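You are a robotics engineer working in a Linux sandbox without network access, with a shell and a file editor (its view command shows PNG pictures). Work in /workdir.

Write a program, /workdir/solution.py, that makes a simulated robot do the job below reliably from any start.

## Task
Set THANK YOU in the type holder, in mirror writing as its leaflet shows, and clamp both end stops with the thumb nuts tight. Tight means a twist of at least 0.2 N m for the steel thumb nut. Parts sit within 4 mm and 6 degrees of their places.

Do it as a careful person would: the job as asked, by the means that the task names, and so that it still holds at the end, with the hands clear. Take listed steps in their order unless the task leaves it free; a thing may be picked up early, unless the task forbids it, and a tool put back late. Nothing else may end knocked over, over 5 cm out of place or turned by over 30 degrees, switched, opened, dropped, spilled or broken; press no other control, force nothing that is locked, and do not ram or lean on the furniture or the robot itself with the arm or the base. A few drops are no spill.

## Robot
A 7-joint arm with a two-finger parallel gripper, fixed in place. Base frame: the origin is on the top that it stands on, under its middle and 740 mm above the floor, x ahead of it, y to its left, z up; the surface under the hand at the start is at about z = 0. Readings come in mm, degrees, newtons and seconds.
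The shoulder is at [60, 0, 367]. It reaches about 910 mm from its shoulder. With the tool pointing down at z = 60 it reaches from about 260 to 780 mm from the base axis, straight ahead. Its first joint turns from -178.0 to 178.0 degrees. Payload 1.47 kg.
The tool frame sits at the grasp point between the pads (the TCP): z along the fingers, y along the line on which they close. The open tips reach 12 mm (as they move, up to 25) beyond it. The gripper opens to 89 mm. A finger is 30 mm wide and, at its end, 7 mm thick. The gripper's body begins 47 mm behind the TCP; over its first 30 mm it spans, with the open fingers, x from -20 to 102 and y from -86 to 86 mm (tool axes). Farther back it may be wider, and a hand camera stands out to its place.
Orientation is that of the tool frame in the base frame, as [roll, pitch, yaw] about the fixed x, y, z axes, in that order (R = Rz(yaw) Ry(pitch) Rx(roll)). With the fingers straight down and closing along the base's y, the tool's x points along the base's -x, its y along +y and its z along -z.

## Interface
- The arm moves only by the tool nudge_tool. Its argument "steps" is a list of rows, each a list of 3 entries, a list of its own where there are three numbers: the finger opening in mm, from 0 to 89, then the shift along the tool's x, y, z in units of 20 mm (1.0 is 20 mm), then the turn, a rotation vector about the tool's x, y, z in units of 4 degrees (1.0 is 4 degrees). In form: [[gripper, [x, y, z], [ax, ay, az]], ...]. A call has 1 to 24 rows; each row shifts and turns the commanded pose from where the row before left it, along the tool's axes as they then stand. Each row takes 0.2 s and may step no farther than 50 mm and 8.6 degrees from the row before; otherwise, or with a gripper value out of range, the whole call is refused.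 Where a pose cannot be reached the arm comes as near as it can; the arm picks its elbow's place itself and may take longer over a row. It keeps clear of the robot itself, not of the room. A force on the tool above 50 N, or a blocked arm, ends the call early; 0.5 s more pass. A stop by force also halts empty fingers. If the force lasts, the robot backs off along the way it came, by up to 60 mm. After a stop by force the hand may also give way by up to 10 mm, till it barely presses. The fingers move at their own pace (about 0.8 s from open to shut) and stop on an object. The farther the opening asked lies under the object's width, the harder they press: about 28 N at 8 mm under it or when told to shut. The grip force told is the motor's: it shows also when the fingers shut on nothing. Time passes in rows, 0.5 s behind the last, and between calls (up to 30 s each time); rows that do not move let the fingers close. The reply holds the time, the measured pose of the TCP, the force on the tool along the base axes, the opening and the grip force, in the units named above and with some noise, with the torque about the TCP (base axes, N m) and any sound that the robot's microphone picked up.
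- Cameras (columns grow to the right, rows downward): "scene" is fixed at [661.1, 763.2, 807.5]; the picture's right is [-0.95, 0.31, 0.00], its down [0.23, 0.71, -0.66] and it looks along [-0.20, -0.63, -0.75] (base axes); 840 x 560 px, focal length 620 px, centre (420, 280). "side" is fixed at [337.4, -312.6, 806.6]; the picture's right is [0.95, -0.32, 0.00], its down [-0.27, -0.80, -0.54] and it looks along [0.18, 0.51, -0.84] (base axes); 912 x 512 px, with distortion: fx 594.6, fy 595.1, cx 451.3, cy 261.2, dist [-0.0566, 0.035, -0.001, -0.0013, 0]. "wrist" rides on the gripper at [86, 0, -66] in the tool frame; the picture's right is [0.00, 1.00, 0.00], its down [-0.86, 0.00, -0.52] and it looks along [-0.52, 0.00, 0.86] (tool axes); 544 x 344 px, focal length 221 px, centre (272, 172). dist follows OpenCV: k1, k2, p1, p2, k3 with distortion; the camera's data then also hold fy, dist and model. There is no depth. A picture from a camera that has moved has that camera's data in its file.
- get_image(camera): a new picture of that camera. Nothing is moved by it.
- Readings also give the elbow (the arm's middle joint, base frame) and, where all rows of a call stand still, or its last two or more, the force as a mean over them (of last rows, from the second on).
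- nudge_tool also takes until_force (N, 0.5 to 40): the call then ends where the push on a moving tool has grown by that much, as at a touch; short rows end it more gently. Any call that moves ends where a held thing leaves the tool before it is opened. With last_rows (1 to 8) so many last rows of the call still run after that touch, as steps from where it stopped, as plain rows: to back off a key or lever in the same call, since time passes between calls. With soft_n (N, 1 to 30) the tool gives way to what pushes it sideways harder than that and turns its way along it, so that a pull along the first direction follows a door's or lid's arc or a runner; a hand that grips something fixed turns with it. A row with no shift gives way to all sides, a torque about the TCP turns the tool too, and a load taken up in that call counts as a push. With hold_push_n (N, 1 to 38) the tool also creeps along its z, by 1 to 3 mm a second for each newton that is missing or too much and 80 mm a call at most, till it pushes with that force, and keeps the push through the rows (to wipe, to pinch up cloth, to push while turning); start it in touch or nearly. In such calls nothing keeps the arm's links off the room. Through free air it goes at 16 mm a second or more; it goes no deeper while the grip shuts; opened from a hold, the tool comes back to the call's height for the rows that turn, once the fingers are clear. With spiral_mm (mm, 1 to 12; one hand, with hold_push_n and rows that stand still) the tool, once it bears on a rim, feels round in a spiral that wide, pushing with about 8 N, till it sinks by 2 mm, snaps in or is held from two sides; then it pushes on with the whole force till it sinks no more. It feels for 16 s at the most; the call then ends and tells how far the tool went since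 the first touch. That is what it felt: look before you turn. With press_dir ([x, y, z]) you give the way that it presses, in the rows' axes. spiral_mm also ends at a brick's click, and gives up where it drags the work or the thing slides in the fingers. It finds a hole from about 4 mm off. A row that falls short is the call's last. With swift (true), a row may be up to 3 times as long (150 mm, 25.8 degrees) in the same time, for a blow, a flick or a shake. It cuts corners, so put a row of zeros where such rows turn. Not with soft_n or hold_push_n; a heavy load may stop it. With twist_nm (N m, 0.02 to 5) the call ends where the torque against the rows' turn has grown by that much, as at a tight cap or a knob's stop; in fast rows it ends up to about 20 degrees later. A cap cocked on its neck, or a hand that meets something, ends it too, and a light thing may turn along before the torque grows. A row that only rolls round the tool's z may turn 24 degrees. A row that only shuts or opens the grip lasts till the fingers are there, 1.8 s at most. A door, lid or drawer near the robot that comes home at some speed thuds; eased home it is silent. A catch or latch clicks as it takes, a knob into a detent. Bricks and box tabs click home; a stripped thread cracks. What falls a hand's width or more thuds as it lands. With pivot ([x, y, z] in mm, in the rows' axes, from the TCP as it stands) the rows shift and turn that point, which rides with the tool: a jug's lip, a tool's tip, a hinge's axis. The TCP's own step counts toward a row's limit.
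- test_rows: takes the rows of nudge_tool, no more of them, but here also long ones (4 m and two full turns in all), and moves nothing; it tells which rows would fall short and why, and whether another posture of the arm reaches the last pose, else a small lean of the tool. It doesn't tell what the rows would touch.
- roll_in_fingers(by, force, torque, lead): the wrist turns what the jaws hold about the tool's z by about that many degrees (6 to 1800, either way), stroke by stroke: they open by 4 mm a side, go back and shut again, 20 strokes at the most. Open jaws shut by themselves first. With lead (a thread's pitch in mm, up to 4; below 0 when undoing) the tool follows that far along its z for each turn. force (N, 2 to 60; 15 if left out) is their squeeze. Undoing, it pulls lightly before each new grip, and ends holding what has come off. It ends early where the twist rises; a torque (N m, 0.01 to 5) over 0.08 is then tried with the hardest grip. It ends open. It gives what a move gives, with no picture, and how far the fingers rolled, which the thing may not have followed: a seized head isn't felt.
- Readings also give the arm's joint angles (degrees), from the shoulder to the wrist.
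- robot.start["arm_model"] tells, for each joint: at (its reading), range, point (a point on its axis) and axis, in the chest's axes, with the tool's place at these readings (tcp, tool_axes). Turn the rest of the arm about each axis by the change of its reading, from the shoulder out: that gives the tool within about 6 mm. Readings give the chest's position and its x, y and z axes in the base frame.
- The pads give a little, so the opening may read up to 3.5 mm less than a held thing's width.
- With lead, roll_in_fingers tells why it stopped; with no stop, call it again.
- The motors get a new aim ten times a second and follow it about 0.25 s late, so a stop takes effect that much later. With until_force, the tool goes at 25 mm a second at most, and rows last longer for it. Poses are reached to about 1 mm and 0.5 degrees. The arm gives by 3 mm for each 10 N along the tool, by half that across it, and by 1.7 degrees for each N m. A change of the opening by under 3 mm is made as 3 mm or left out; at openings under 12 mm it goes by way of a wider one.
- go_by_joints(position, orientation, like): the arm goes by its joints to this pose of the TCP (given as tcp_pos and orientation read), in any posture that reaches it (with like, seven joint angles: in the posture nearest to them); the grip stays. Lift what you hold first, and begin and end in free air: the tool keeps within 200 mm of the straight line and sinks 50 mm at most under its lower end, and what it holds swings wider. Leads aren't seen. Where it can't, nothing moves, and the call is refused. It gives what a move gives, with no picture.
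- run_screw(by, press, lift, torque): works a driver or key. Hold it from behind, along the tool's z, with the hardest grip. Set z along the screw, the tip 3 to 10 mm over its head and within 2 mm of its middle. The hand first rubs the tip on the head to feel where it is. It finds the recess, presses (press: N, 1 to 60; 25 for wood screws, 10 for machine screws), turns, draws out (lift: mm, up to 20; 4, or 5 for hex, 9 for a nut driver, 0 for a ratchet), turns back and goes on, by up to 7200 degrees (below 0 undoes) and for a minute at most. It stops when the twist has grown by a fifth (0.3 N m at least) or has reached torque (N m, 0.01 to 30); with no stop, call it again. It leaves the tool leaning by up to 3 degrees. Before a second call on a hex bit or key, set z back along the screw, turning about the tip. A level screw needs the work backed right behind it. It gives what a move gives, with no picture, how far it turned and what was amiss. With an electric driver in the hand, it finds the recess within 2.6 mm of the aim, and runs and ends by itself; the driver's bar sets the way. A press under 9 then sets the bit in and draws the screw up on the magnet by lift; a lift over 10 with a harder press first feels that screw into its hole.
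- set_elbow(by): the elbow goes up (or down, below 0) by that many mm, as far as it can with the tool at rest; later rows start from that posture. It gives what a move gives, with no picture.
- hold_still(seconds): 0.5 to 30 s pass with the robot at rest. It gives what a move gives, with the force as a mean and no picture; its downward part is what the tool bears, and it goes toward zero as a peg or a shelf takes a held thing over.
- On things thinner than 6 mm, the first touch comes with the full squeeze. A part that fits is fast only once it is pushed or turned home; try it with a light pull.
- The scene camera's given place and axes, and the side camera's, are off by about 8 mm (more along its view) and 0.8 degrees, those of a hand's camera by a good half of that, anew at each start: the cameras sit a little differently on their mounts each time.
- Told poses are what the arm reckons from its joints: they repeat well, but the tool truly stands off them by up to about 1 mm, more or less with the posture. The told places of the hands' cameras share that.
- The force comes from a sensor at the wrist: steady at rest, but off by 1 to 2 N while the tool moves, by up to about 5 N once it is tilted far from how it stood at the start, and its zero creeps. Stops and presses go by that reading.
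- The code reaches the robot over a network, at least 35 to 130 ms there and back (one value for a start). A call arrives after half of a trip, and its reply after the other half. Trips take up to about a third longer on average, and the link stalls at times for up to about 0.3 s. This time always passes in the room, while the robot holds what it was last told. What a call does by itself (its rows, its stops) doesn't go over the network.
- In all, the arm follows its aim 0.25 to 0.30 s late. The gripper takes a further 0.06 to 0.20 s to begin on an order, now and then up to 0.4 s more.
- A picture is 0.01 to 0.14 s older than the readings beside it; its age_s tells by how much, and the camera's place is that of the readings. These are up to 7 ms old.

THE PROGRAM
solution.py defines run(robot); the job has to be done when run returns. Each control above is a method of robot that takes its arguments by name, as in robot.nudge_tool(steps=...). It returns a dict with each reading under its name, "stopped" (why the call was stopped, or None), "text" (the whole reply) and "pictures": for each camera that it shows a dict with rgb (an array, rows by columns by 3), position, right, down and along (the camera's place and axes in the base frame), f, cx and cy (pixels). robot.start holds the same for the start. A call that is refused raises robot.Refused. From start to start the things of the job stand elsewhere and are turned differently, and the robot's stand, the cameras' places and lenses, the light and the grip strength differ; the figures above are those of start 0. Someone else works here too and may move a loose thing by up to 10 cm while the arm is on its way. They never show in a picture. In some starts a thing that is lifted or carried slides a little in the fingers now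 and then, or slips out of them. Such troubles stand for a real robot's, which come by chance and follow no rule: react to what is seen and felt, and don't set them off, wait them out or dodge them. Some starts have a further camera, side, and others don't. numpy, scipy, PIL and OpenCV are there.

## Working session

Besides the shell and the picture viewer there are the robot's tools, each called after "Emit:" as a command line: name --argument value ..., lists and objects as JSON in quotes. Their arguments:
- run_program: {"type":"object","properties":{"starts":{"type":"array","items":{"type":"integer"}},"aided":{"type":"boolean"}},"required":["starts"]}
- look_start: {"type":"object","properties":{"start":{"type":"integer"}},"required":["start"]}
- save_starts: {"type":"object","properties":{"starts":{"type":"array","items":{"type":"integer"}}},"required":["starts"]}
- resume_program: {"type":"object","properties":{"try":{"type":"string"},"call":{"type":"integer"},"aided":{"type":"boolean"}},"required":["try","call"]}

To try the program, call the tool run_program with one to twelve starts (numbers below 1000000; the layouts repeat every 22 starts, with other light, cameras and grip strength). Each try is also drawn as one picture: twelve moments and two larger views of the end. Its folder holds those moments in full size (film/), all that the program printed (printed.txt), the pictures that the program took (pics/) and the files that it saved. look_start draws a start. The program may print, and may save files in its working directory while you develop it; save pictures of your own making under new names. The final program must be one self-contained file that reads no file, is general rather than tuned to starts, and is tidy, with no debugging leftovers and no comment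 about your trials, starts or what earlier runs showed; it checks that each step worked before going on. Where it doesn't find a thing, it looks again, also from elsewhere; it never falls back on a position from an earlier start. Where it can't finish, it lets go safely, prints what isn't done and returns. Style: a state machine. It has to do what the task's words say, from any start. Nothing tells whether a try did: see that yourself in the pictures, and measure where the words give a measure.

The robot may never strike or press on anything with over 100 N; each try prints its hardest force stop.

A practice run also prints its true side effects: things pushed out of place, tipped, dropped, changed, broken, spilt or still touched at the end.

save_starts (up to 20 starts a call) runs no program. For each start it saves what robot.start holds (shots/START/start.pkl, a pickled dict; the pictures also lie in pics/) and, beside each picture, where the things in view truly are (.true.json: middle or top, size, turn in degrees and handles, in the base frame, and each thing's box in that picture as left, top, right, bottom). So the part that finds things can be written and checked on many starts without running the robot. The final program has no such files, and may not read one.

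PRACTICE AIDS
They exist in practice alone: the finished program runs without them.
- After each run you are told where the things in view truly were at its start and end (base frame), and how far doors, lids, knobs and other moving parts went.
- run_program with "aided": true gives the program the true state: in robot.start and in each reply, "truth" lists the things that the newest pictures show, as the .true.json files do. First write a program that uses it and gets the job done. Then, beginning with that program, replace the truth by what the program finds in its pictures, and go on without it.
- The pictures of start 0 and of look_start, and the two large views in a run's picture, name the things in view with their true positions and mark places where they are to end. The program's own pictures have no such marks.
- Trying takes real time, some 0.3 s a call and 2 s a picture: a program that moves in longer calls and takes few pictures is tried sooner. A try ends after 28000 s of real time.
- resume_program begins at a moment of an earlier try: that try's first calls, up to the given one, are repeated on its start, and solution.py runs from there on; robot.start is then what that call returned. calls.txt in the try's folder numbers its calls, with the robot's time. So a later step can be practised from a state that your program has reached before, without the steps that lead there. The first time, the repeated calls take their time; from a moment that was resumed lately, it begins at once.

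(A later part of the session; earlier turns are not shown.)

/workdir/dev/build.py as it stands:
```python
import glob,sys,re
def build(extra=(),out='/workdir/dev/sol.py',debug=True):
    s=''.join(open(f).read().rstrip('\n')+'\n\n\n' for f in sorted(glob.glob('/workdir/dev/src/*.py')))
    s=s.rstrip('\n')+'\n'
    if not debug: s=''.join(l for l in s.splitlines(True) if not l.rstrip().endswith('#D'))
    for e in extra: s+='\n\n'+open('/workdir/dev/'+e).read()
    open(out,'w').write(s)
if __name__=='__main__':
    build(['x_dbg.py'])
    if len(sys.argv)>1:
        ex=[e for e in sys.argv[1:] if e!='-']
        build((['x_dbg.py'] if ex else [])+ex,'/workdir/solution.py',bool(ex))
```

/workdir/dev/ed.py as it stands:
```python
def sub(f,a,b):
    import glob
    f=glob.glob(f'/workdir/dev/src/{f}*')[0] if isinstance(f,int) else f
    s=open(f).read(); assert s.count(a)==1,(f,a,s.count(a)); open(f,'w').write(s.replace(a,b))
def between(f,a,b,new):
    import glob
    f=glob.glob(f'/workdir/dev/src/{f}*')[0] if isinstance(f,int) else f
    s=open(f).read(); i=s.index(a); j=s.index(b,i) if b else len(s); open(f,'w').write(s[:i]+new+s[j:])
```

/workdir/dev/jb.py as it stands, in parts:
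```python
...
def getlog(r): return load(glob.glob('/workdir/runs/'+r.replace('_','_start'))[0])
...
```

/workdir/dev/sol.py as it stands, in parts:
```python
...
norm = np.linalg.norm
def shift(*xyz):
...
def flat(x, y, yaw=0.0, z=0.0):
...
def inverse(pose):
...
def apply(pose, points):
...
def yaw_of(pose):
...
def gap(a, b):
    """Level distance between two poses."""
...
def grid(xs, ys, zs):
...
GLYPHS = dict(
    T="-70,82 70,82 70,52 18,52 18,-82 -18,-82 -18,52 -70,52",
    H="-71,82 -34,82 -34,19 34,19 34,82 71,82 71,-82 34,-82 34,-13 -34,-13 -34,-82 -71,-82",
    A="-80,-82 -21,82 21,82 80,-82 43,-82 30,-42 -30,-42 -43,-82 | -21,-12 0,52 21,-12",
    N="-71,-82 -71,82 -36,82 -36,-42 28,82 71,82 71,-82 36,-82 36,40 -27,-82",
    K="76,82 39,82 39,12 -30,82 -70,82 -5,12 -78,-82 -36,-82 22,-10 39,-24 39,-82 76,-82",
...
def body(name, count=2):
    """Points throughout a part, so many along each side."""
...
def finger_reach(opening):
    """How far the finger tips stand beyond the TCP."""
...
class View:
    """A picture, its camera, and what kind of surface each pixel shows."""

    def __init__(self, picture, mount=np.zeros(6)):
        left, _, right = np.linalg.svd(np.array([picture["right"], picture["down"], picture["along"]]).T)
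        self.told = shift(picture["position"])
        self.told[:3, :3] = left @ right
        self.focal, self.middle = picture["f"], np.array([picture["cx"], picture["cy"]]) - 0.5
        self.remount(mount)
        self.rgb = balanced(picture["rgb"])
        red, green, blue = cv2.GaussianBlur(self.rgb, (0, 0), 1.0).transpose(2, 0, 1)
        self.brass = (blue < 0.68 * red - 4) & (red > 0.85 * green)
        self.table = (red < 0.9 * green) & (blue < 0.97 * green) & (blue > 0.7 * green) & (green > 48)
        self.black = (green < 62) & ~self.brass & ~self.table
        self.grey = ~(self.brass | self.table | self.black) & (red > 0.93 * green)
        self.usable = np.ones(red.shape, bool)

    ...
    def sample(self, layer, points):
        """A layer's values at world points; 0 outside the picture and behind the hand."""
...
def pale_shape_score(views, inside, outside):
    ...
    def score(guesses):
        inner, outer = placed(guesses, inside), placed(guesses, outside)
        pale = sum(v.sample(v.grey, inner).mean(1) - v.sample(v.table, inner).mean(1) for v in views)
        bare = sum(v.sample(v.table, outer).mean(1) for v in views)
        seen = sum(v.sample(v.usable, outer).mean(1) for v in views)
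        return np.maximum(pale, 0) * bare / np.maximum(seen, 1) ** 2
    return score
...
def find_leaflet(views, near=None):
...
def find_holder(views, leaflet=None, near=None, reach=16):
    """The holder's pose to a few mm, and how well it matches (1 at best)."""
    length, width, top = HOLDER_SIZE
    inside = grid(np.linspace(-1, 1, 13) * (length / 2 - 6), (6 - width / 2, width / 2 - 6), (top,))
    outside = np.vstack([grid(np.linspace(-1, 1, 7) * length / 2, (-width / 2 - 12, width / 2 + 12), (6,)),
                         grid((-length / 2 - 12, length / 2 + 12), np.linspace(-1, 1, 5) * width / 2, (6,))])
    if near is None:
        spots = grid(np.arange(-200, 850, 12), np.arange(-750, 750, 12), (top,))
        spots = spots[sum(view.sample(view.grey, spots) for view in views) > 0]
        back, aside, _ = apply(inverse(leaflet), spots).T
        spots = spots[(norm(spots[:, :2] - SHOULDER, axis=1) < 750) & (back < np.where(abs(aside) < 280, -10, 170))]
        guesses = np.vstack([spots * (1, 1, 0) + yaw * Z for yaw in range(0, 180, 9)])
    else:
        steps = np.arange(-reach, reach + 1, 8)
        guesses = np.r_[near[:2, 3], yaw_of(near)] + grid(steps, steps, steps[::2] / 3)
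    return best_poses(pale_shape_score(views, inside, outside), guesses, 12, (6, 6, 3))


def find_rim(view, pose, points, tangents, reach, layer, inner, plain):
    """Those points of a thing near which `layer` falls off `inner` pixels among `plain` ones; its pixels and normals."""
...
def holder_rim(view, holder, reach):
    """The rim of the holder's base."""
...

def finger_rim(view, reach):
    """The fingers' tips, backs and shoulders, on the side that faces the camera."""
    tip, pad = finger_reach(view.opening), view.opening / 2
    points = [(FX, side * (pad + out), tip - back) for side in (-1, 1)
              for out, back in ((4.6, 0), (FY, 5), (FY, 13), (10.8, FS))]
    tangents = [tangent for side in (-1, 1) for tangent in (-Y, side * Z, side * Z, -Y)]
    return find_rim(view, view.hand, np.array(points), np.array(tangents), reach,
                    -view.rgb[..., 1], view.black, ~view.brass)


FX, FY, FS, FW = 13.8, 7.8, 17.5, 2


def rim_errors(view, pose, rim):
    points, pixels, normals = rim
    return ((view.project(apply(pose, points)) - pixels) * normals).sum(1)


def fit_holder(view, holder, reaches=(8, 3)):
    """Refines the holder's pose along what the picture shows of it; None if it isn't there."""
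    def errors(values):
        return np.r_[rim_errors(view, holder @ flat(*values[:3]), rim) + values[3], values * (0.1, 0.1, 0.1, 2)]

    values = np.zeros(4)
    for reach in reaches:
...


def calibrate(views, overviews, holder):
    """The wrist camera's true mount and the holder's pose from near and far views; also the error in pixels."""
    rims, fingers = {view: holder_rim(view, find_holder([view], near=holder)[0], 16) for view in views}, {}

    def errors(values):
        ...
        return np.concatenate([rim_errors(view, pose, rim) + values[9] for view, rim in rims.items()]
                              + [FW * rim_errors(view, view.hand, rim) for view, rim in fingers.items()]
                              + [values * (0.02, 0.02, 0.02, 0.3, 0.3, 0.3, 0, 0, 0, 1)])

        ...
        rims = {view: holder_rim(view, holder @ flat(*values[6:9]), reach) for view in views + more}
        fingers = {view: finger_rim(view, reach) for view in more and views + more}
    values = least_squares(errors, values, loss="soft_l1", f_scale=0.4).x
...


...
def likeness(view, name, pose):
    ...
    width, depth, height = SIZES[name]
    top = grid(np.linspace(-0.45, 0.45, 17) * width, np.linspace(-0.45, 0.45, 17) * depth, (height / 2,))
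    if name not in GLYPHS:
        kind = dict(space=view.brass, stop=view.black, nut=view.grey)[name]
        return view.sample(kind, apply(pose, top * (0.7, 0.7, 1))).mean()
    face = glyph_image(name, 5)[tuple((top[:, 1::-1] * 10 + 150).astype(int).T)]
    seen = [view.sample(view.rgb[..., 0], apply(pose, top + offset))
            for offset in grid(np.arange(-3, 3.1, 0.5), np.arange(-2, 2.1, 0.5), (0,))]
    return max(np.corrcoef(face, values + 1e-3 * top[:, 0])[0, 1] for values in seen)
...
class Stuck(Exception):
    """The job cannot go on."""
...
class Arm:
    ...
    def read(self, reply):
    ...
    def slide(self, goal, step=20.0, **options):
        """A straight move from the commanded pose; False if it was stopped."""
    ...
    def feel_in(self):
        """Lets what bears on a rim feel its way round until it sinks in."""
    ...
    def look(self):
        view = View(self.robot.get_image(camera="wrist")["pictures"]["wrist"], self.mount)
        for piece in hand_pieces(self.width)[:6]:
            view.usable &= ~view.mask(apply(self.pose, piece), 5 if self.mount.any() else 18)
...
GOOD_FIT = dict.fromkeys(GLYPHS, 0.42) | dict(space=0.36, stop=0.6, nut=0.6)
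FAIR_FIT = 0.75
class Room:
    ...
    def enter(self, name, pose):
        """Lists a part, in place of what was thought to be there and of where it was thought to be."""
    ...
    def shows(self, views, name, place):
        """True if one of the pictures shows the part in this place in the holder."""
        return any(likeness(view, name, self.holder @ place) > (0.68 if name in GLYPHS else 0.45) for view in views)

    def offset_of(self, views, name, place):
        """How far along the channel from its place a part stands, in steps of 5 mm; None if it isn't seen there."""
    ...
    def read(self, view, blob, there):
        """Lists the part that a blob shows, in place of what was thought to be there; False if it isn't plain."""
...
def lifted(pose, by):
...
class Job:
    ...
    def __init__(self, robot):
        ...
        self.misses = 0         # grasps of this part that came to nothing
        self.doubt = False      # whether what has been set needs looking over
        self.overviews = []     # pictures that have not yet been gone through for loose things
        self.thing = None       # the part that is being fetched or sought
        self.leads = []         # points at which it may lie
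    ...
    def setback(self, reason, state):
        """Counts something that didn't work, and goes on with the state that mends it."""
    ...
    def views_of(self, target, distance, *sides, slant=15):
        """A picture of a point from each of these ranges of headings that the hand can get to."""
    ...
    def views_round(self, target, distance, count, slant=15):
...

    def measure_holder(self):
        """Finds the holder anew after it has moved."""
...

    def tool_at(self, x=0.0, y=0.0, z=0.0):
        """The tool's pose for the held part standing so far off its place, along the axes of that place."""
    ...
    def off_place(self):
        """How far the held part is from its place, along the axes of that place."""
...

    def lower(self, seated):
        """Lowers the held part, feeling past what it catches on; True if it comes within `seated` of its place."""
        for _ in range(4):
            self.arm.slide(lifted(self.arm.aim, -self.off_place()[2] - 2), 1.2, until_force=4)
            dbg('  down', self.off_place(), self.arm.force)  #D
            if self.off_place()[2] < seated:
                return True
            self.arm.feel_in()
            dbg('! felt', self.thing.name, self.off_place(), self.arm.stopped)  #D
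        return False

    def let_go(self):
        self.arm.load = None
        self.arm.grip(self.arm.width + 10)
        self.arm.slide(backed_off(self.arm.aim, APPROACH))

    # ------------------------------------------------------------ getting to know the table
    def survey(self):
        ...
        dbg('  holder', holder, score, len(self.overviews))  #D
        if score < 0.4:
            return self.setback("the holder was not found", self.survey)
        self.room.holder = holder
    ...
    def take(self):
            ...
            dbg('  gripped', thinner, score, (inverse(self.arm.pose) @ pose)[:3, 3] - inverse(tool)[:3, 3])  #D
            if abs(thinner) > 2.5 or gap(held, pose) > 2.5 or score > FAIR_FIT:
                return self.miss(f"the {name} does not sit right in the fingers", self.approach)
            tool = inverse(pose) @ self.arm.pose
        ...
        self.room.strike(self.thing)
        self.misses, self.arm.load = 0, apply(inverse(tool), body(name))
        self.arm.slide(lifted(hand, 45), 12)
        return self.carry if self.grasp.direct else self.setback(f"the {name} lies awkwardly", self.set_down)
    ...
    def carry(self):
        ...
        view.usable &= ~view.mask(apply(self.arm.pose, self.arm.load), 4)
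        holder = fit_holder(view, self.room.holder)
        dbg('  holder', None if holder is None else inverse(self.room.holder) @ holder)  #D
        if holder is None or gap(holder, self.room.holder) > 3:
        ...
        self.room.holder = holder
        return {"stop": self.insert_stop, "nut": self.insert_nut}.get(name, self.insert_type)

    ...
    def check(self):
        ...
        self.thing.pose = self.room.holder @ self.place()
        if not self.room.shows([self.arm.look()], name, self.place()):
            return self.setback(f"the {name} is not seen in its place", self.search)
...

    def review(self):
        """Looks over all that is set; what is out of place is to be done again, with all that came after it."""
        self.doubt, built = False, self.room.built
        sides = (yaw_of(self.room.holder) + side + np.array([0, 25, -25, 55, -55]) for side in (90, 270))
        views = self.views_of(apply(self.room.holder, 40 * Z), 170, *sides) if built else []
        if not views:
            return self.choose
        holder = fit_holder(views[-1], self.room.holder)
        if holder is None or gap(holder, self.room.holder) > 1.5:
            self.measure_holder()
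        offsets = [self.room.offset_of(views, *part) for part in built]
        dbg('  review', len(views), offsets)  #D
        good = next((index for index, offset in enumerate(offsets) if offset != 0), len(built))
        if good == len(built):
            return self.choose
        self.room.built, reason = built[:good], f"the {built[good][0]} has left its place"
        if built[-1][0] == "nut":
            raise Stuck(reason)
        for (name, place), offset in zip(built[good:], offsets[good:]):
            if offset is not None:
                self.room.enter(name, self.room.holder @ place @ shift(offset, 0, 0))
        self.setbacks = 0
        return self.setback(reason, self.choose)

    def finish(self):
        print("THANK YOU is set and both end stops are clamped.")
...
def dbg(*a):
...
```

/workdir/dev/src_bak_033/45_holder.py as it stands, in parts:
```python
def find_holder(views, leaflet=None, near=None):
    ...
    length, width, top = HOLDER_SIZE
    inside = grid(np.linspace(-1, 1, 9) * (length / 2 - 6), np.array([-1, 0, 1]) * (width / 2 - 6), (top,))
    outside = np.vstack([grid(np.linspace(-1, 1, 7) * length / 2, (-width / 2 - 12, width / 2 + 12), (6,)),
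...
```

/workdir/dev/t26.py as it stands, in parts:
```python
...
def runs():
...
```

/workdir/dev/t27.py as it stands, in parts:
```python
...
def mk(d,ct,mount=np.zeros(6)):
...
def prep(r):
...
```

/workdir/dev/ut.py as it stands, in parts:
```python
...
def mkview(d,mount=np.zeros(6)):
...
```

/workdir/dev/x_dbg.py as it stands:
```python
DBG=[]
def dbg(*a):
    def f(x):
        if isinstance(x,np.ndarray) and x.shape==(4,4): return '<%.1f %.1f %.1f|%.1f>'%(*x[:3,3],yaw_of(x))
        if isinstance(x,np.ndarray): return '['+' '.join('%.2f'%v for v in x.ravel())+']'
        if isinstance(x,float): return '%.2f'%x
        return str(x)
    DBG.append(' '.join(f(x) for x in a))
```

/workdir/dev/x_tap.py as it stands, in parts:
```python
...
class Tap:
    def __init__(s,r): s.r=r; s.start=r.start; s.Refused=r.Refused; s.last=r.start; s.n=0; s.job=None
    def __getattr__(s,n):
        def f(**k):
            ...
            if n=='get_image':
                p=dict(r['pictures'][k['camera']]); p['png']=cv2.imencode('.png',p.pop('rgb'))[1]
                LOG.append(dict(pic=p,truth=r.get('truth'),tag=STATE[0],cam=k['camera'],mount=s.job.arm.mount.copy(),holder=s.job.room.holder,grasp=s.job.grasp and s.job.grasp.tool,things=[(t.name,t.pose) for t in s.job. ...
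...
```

```bash
cd /workdir/dev; python3 - <<'E'
from ed import *
between(45,'def finger_rim','def rim_errors','''def finger_rim(view, reach):
    """The tips and the backs of the fingers, on the side that faces the camera."""
    tip, pad = finger_reach(view.opening), view.opening / 2
    points = [(13.8, side * (pad + out), tip - back) for side in (-1, 1)
              for out, back in ((4, 0), (5.2, 0), (7.8, 5), (7.8, 13))]
    tangents = [tangent for side in (-1, 1) for tangent in (-Y, -Y, side * Z, side * Z)]
    return find_rim(view, view.hand, np.array(points), np.array(tangents), reach,
                    -view.rgb[..., 1], view.black, ~view.brass)


''')
sub(45,'[FW * rim_errors','[2 * rim_errors')
sub(45,'''"""The wrist camera's true mount and the holder's pose from near and far views; also the error in pixels."""''',
 '''"""The wrist camera's true mount and the holder's pose, from it and the fingers; also the error in pixels."""''')
sub(45,"fingers = {view: finger_rim(view, reach) for view in more and views + more}","fingers = {view: finger_rim(view, reach + 2) for view in more and views + more}")
between(45,'def fit_holder','def calibrate','''def fit_holder(views, holder, reaches=(8, 3)):
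    """Refines the holder's pose along what the pictures show of it; None if it isn't there."""
    def errors(values):
        pose = holder @ flat(*values[:3])
        return np.concatenate([rim_errors(view, pose, rim) + values[3] for view, rim in rims.items()]
                              + [values * (0.1, 0.1, 0.1, 2)])

    values = np.zeros(4)
    for reach in reaches:
        rims = {view: holder_rim(view, holder @ flat(*values[:3]), reach) for view in views}
        if any(sum((side * points[:, 1] > 0).sum() for points, _, _ in rims.values()) < 8 for side in (1, -1)):
            return None
        values = least_squares(errors, values, loss="soft_l1", f_scale=0.4).x
    return holder @ flat(*values[:3]) if np.median(abs(errors(values))) < 0.8 and abs(values[3]) < 2 else None


''')
sub(40,'''    def __init__(self, picture, mount=np.zeros(6)):
''','''    def __init__(self, picture, mount=np.zeros(6), hand=None, opening=None):
        self.hand, self.opening = hand, opening
''')
sub(60,'''        view = View(self.robot.get_image(camera="wrist")["pictures"]["wrist"], self.mount)
''','''        reply = self.robot.get_image(camera="wrist")
        self.read(reply)
        view = View(reply["pictures"]["wrist"], self.mount, self.pose, self.width)
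''')
sub(50,'''    top = grid(np.linspace(-0.45, 0.45, 17) * width, np.linspace(-0.45, 0.45, 17) * depth, (height / 2,))
    if name not in GLYPHS:
        kind = dict(space=view.brass, stop=view.black, nut=view.grey)[name]
        return view.sample(kind, apply(pose, top * (0.7, 0.7, 1))).mean()
''','''    top = grid(np.linspace(-0.45, 0.45, 17) * width, np.linspace(-0.45, 0.45, 17) * depth, (height / 2,))
    if name == "stop":
        # Its inner half alone: the nut covers the rest.
        return view.sample(view.black, apply(pose, top * (0.35, 0.7, 1) - 14 * X)).mean()
    if name not in GLYPHS:
        return view.sample(view.grey if name == "nut" else view.brass, apply(pose, top * (0.7, 0.7, 1))).mean()
''')
sub(65,'(0.68 if name in GLYPHS else 0.45)','(0.68 if name in GLYPHS else 0.5)')
between(80,'    def measure_holder','    def tool_at','''    def views_of_holder(self):
        """A picture of the holder from each of its long sides."""
        holder, views = self.room.holder, []
        for side in yaw_of(holder) + np.array([90, 270]):
            views += (self.views_of(apply(holder, 30 * Z), 200, side + np.array([0, 20, -20]))
                      or self.views_of(apply(holder, 30 * Z), 250, side + np.array([45, -45, 70, -70])))
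        return views

    def measure_holder(self):
        """Finds the holder anew after it has moved; False if it wasn't found."""
        views = self.views_round(self.room.holder[:3, 3], 300, 3)
        holder, score = find_holder(views, near=self.room.holder, reach=120) if views else (None, 0)
        dbg('  holder about', holder, score)  #D
        holder = fit_holder(views, holder, (16, 8, 3)) if score > 0.4 else None
        if holder is not None:
            self.room.holder = holder
            closer = fit_holder(self.views_of_holder(), holder)
            self.room.holder = holder if closer is None else closer
        dbg('  holder anew', holder, self.room.holder)  #D
        return holder is not None

    def seen_in_place(self, views, name, place):
        """True if the part shows in its place; where the pictures at hand don't show it, more are added."""
        if not self.room.shows(views, name, place):
            views += self.views_round((self.room.holder @ place)[:3, 3], 160, 2)
        return self.room.shows(views, name, place)

''')
between(80,'    def lower(','    def let_go','''    def lower(self, seated):
        """Lowers the held part, feeling past what it catches on; True if it comes within `seated` of its place."""
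        start = self.off_place()
        for attempt, force in enumerate((4, 10, 6, 6, 6)):
            if attempt > 1:
                self.arm.feel_in()
                dbg('! felt', self.thing.name, self.off_place(), self.arm.stopped)  #D
            self.arm.slide(lifted(self.arm.aim, -self.off_place()[2] - 2 - force / 4), 1.2, until_force=force)
            dbg('  down', self.off_place(), self.arm.force)  #D
            if norm((self.off_place() - start)[:2]) > 6:
                break
            if self.off_place()[2] < seated:
                return True
        return False

''')
sub(80,'''        self.doubt = False      # whether what has been set needs looking over
''','''        self.doubt = False      # whether what has been set needs looking over
        self.measured = False   # whether the holder has been measured anew for the part in the hand
''')
sub(80,'''            if abs(thinner) > 2.5 or gap(held, pose) > 2.5 or score > FAIR_FIT:
''','''            if name == "nut" and score > GOOD_FIT[name]:
                # Bright steel mirrors the table; the grip's width has to tell.
                score, pose = 0, held
            if abs(thinner) > 2.5 or gap(held, pose) > 2.5 or score > FAIR_FIT:
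''')
sub(80,'''        self.misses, self.arm.load = 0, apply(inverse(tool), body(name))
''','''        self.misses, self.measured, self.arm.load = 0, False, apply(inverse(tool), body(name))
''')
between(80,'        holder = fit_holder(view, self.room.holder)\n','        return {"stop"','''        holder = fit_holder([view], self.room.holder)
        dbg('  holder', None if holder is None else inverse(self.room.holder) @ holder)  #D
        if holder is not None and gap(holder, self.room.holder) < 3:
            self.room.holder = holder
        elif not self.measured:
            self.measured = self.measure_holder()
            return self.setback("the holder is not where it was", self.carry)
''')
sub(80,"if not self.room.shows([self.arm.look()], name, self.place()):","if not self.seen_in_place([self.arm.look()], name, self.place()):")
between(80,'    def review(','    def finish','''    def review(self):
        """Looks over all that is set; what is out of place is to be done again, with all that came after it."""
        self.doubt, built = False, self.room.built
        if not built:
            return self.choose
        views = self.views_of_holder()
        holder = fit_holder(views, self.room.holder)
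        if holder is None or gap(holder, self.room.holder) > 2:
            self.measure_holder()
        seen = [self.seen_in_place(views, *part) for part in built]
        dbg('  review', len(views), seen)  #D
        if all(seen):
            return self.choose
        good = seen.index(False)
        self.room.built, reason = built[:good], f"the {built[good][0]} has left its place"
        if built[-1][0] == "nut":
            raise Stuck(reason)
        for name, place in built[good:]:
            offset = self.room.offset_of(views, name, place)
            if offset is not None:
                self.room.enter(name, self.room.holder @ place @ shift(offset, 0, 0))
        self.setbacks = 0
        return self.setback(reason, self.choose)

''')
E
python3 - <<'E'
import sys; sys.path.insert(0,'/workdir/dev')
from ed import *
import glob
f=glob.glob('/workdir/dev/**/x_tap.py',recursive=True); print(f)
f=[x for x in f if 'bak' not in x][0]
sub(f,"                p=dict(r['pictures']","                s.last={a:b for a,b in r.items() if a not in('pictures',)}\n                p=dict(r['pictures']")
E
cd /workdir; python3 dev/build.py x_tap.py; cd dev; cat > t29.py <<'E'
from t27 import *
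for r,idx in (('033_50',(117,118,119)),('033_55',(55,56,57)),('033_55',(26,27,28))):
    L,ct,i0=prep(r); vs=[mk(L[i],ct,L[i]['mount']) for i in idx]; print([L[i]['tag'] for i in idx])
    for off in ((0,0,0),(60,-70,20),(-90,20,-25)):
        t=time.time(); h,s=find_holder(vs,near=L[idx[0]]['holder']@flat(*off),reach=120); f=fit_holder(vs,h,(16,8,3))
        print(r,xyy(h),s,None if f is None else xyy(f),time.time()-t)
for r,_ in runs():
    L=getlog(r); ov=[mkview(d) for d in L[:8] if d['cam']=='wrist' and d['tag'].startswith('survey')]
    h,s=find_holder(ov,L[2]['leaflet']); d=next(e for e in L if e['mount'].any()); print(r,'%.2f'%s,'%.1f'%gap(h,d['holder']),end=' | ')
E
python3 t29.py
```

```text
['/workdir/dev/x_tap.py']
['review stop', 'review stop', 'review stop']
033_50 [ 87.76 366.48 172.61] 1.0909090909090908 [ 88.27 366.35 173.64] 0.23253202438354492
033_50 [ 85.7  368.58 172.11] 1.0909090909090908 [ 88.27 366.35 173.64] 0.2349720001220703
033_50 [ 87.06 365.84 172.77] 1.0909090909090908 [ 88.27 366.35 173.64] 0.23712706565856934
['carry A', 'carry A', 'carry A']
033_55 [358.54  61.58  49.2 ] 1.156332125861212 [359.82  66.38  49.8 ] 0.20701837539672852
033_55 [358.52  61.29  48.97] 1.156332125861212 [359.82  66.38  49.8 ] 0.2067420482635498
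033_55 [358.41  62.09  49.36] 1.156332125861212 [359.82  66.38  49.8 ] 0.2025153636932373
['search T', 'examine T', 'examine T']
033_55 [358.56  62.1   52.86] 0.893300248138958 [359.88  65.66  50.25] 0.2039644718170166
033_55 [357.54  66.66  51.25] 0.867132867132867 [359.88  65.66  50.24] 0.20261645317077637
033_55 [358.81  63.34  53.11] 0.893300248138958 [359.88  65.66  50.25] 0.20584487915039062
022_0 0.85 6.5 | 022_26 0.81 6.0 | 023_33 1.00 5.4 | 024_25 0.46 478.2 | 024_27 0.47 0.5 | 024_43 0.75 4.2 | 025_0 0.85 6.7 | 025_15 0.85 5.5 | 025_7 1.01 5.9 | 027_44 0.99 4.5 | 027_45 1.18 4.2 | 027_46 1.01 5.6 | 027_47 0.72 4.4 | 027_48 1.19 2.7 | 027_49 1.03 2.6 | 027_50 1.03 4.6 | 027_51 1.01 4.6 | 027_52 0.95 1.2 | 027_53 0.74 3.9 | 027_54 0.96 4.0 | 033_45 1.18 4.1 | 033_47 0.84 0.5 | 033_50 1.01 2.6 | 033_51 0.98 5.5 | 033_55 1.01 2.4 | 033_56 0.99 4.0 | 033_57 1.10 2.2 | 033_58 1.09 2.0 | 
```

```bash
cd /workdir/dev; python3 - <<'E'
from ed import *
sub(45,"inside = grid(np.linspace(-1, 1, 13) * (length / 2 - 6), (6 - width / 2, width / 2 - 6), (top,))","inside = grid(np.linspace(-1, 1, 9) * (length / 2 - 6), np.array([-1, 0, 1]) * (width / 2 - 6), (top,))")
sub(80,"if score > 0.4 else None","if score > 0.3 else None")
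E
cd ..; python3 dev/build.py x_tap.py; cd dev; python3 t29.py
```

```text
['review stop', 'review stop', 'review stop']
033_50 [ 85.54 370.2  172.97] 0.8623548922056385 [ 88.27 366.35 173.64] 0.26035213470458984
033_50 [ 85.98 370.58 173.25] 0.8623548922056385 [ 88.27 366.35 173.64] 0.26116394996643066
033_50 [ 86.06 370.34 173.52] 0.8623548922056385 [ 88.27 366.35 173.64] 0.2578558921813965
['carry A', 'carry A', 'carry A']
033_55 [358.04  61.52  49.11] 1.0984576450873773 [359.82  66.38  49.8 ] 0.21246838569641113
033_55 [358.52  61.23  48.97] 1.0984576450873773 [359.82  66.38  49.8 ] 0.2221367359161377
033_55 [358.41  62.09  49.36] 1.0984576450873773 [359.82  66.38  49.8 ] 0.21837067604064941
['search T', 'examine T', 'examine T']
033_55 [351.84  60.54  50.25] 0.974910394265233 [359.87  65.66  50.24] 0.21615862846374512
033_55 [351.54  60.88  50.89] 0.974910394265233 [359.87  65.66  50.24] 0.21546173095703125
033_55 [351.59  60.84  50.42] 0.974910394265233 [359.87  65.66  50.24] 0.21214628219604492
022_0 0.91 6.7 | 022_26 0.88 6.3 | 023_33 0.99 5.4 | 024_25 0.62 5.1 | 024_27 0.61 10.5 | 024_43 0.84 4.2 | 025_0 0.91 6.9 | 025_15 0.87 2.1 | 025_7 1.06 7.0 | 027_44 0.97 6.5 | 027_45 1.22 2.9 | 027_46 0.97 4.4 | 027_47 0.74 2.2 | 027_48 1.18 4.1 | 027_49 1.02 1.4 | 027_50 0.99 4.6 | 027_51 1.00 4.7 | 027_52 0.99 0.7 | 027_53 0.84 1.4 | 027_54 0.96 6.1 | 033_45 1.22 2.8 | 033_47 0.90 2.6 | 033_50 0.97 2.6 | 033_51 1.00 5.5 | 033_55 1.02 3.5 | 033_56 0.99 3.8 | 033_57 1.05 4.7 | 033_58 1.10 4.7 | 
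```

```bash
cd /workdir/dev; python3 - <<'E'
from ed import *
sub(40,"return np.maximum(pale, 0) * bare / np.maximum(seen, 1) ** 2","return np.maximum(pale, 0) * bare ** 2 / np.maximum(seen, 1) ** 3")
E
cd ..; python3 dev/build.py x_tap.py; cd dev; cat >> t29.py <<'E'
print()
for r,_ in runs():
    L=getlog(r); l,s=find_leaflet([View(L[0]['pic'])]); print(r,'%.2f %.0f'%(s,gap(l,L[-1]['leaflet'])),end=' | ')
E
python3 t29.py
```

```text
['review stop', 'review stop', 'review stop']
033_50 [ 85.54 370.2  172.97] 0.8623548922056385 [ 88.27 366.35 173.64] 0.23230791091918945
033_50 [ 85.98 370.58 173.25] 0.8623548922056385 [ 88.27 366.35 173.64] 0.23236370086669922
033_50 [ 86.06 370.34 173.52] 0.8623548922056385 [ 88.27 366.35 173.64] 0.23776912689208984
['carry A', 'carry A', 'carry A']
033_55 [358.04  61.52  49.11] 1.0599152715755398 [359.82  66.38  49.8 ] 0.19458532333374023
033_55 [358.52  61.23  48.97] 1.0599152715755398 [359.82  66.38  49.8 ] 0.20391082763671875
033_55 [358.47  60.81  48.89] 1.0599152715755398 [359.82  66.38  49.8 ] 0.20166587829589844
['search T', 'examine T', 'examine T']
033_55 [351.84  60.54  50.25] 0.974910394265233 [359.87  65.66  50.24] 0.200608491897583
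033_55 [351.54  60.66  50.5 ] 0.974910394265233 [359.87  65.66  50.24] 0.20778369903564453
033_55 [351.59  60.84  50.42] 0.974910394265233 [359.87  65.66  50.24] 0.20508146286010742
022_0 0.91 7.7 | 022_26 0.88 6.3 | 023_33 0.99 5.4 | 024_25 0.55 1.1 | 024_27 0.56 3.6 | 024_43 0.82 4.2 | 025_0 0.91 7.9 | 025_15 0.78 4.0 | 025_7 1.06 7.0 | 027_44 0.97 6.5 | 027_45 1.22 2.9 | 027_46 0.97 4.4 | 027_47 0.74 2.2 | 027_48 1.18 4.1 | 027_49 1.02 1.4 | 027_50 0.99 4.6 | 027_51 1.00 4.7 | 027_52 0.99 0.7 | 027_53 0.84 1.4 | 027_54 0.95 4.0 | 033_45 1.17 3.3 | 033_47 0.90 2.6 | 033_50 0.97 2.6 | 033_51 1.00 5.5 | 033_55 1.02 3.5 | 033_56 0.99 3.8 | 033_57 1.09 2.2 | 033_58 1.10 4.7 | 
022_0 1.00 40 | 022_26 0.97 17 | 023_33 0.97 8 | 024_25 1.00 14 | 024_27 0.94 26 | 024_43 0.97 2 | 025_0 1.00 39 | 025_15 1.00 17 | 025_7 0.89 12 | 027_44 0.94 23 | 027_45 0.97 11 | 027_46 1.00 6 | 027_47 1.00 18 | 027_48 0.97 54 | 027_49 0.97 10 | 027_50 0.97 10 | 027_51 1.00 9 | 027_52 0.94 4 | 027_53 1.00 2 | 027_54 1.00 9 | 033_45 0.97 11 | 033_47 1.00 25 | 033_50 0.97 12 | 033_51 1.00 8 | 033_55 0.97 14 | 033_56 1.00 15 | 033_57 1.00 8 | 033_58 1.00 4 | 
```

```bash
cd /workdir/dev; python3 - <<'E'
from ed import *
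sub(80,"        if score < 0.4:\n            return self.setback(\"the holder was not found\"","        if score < 0.3:\n            return self.setback(\"the holder was not found\"")
E
cd ..; python3 dev/build.py x_tap.py
```

```text
(no output)
```

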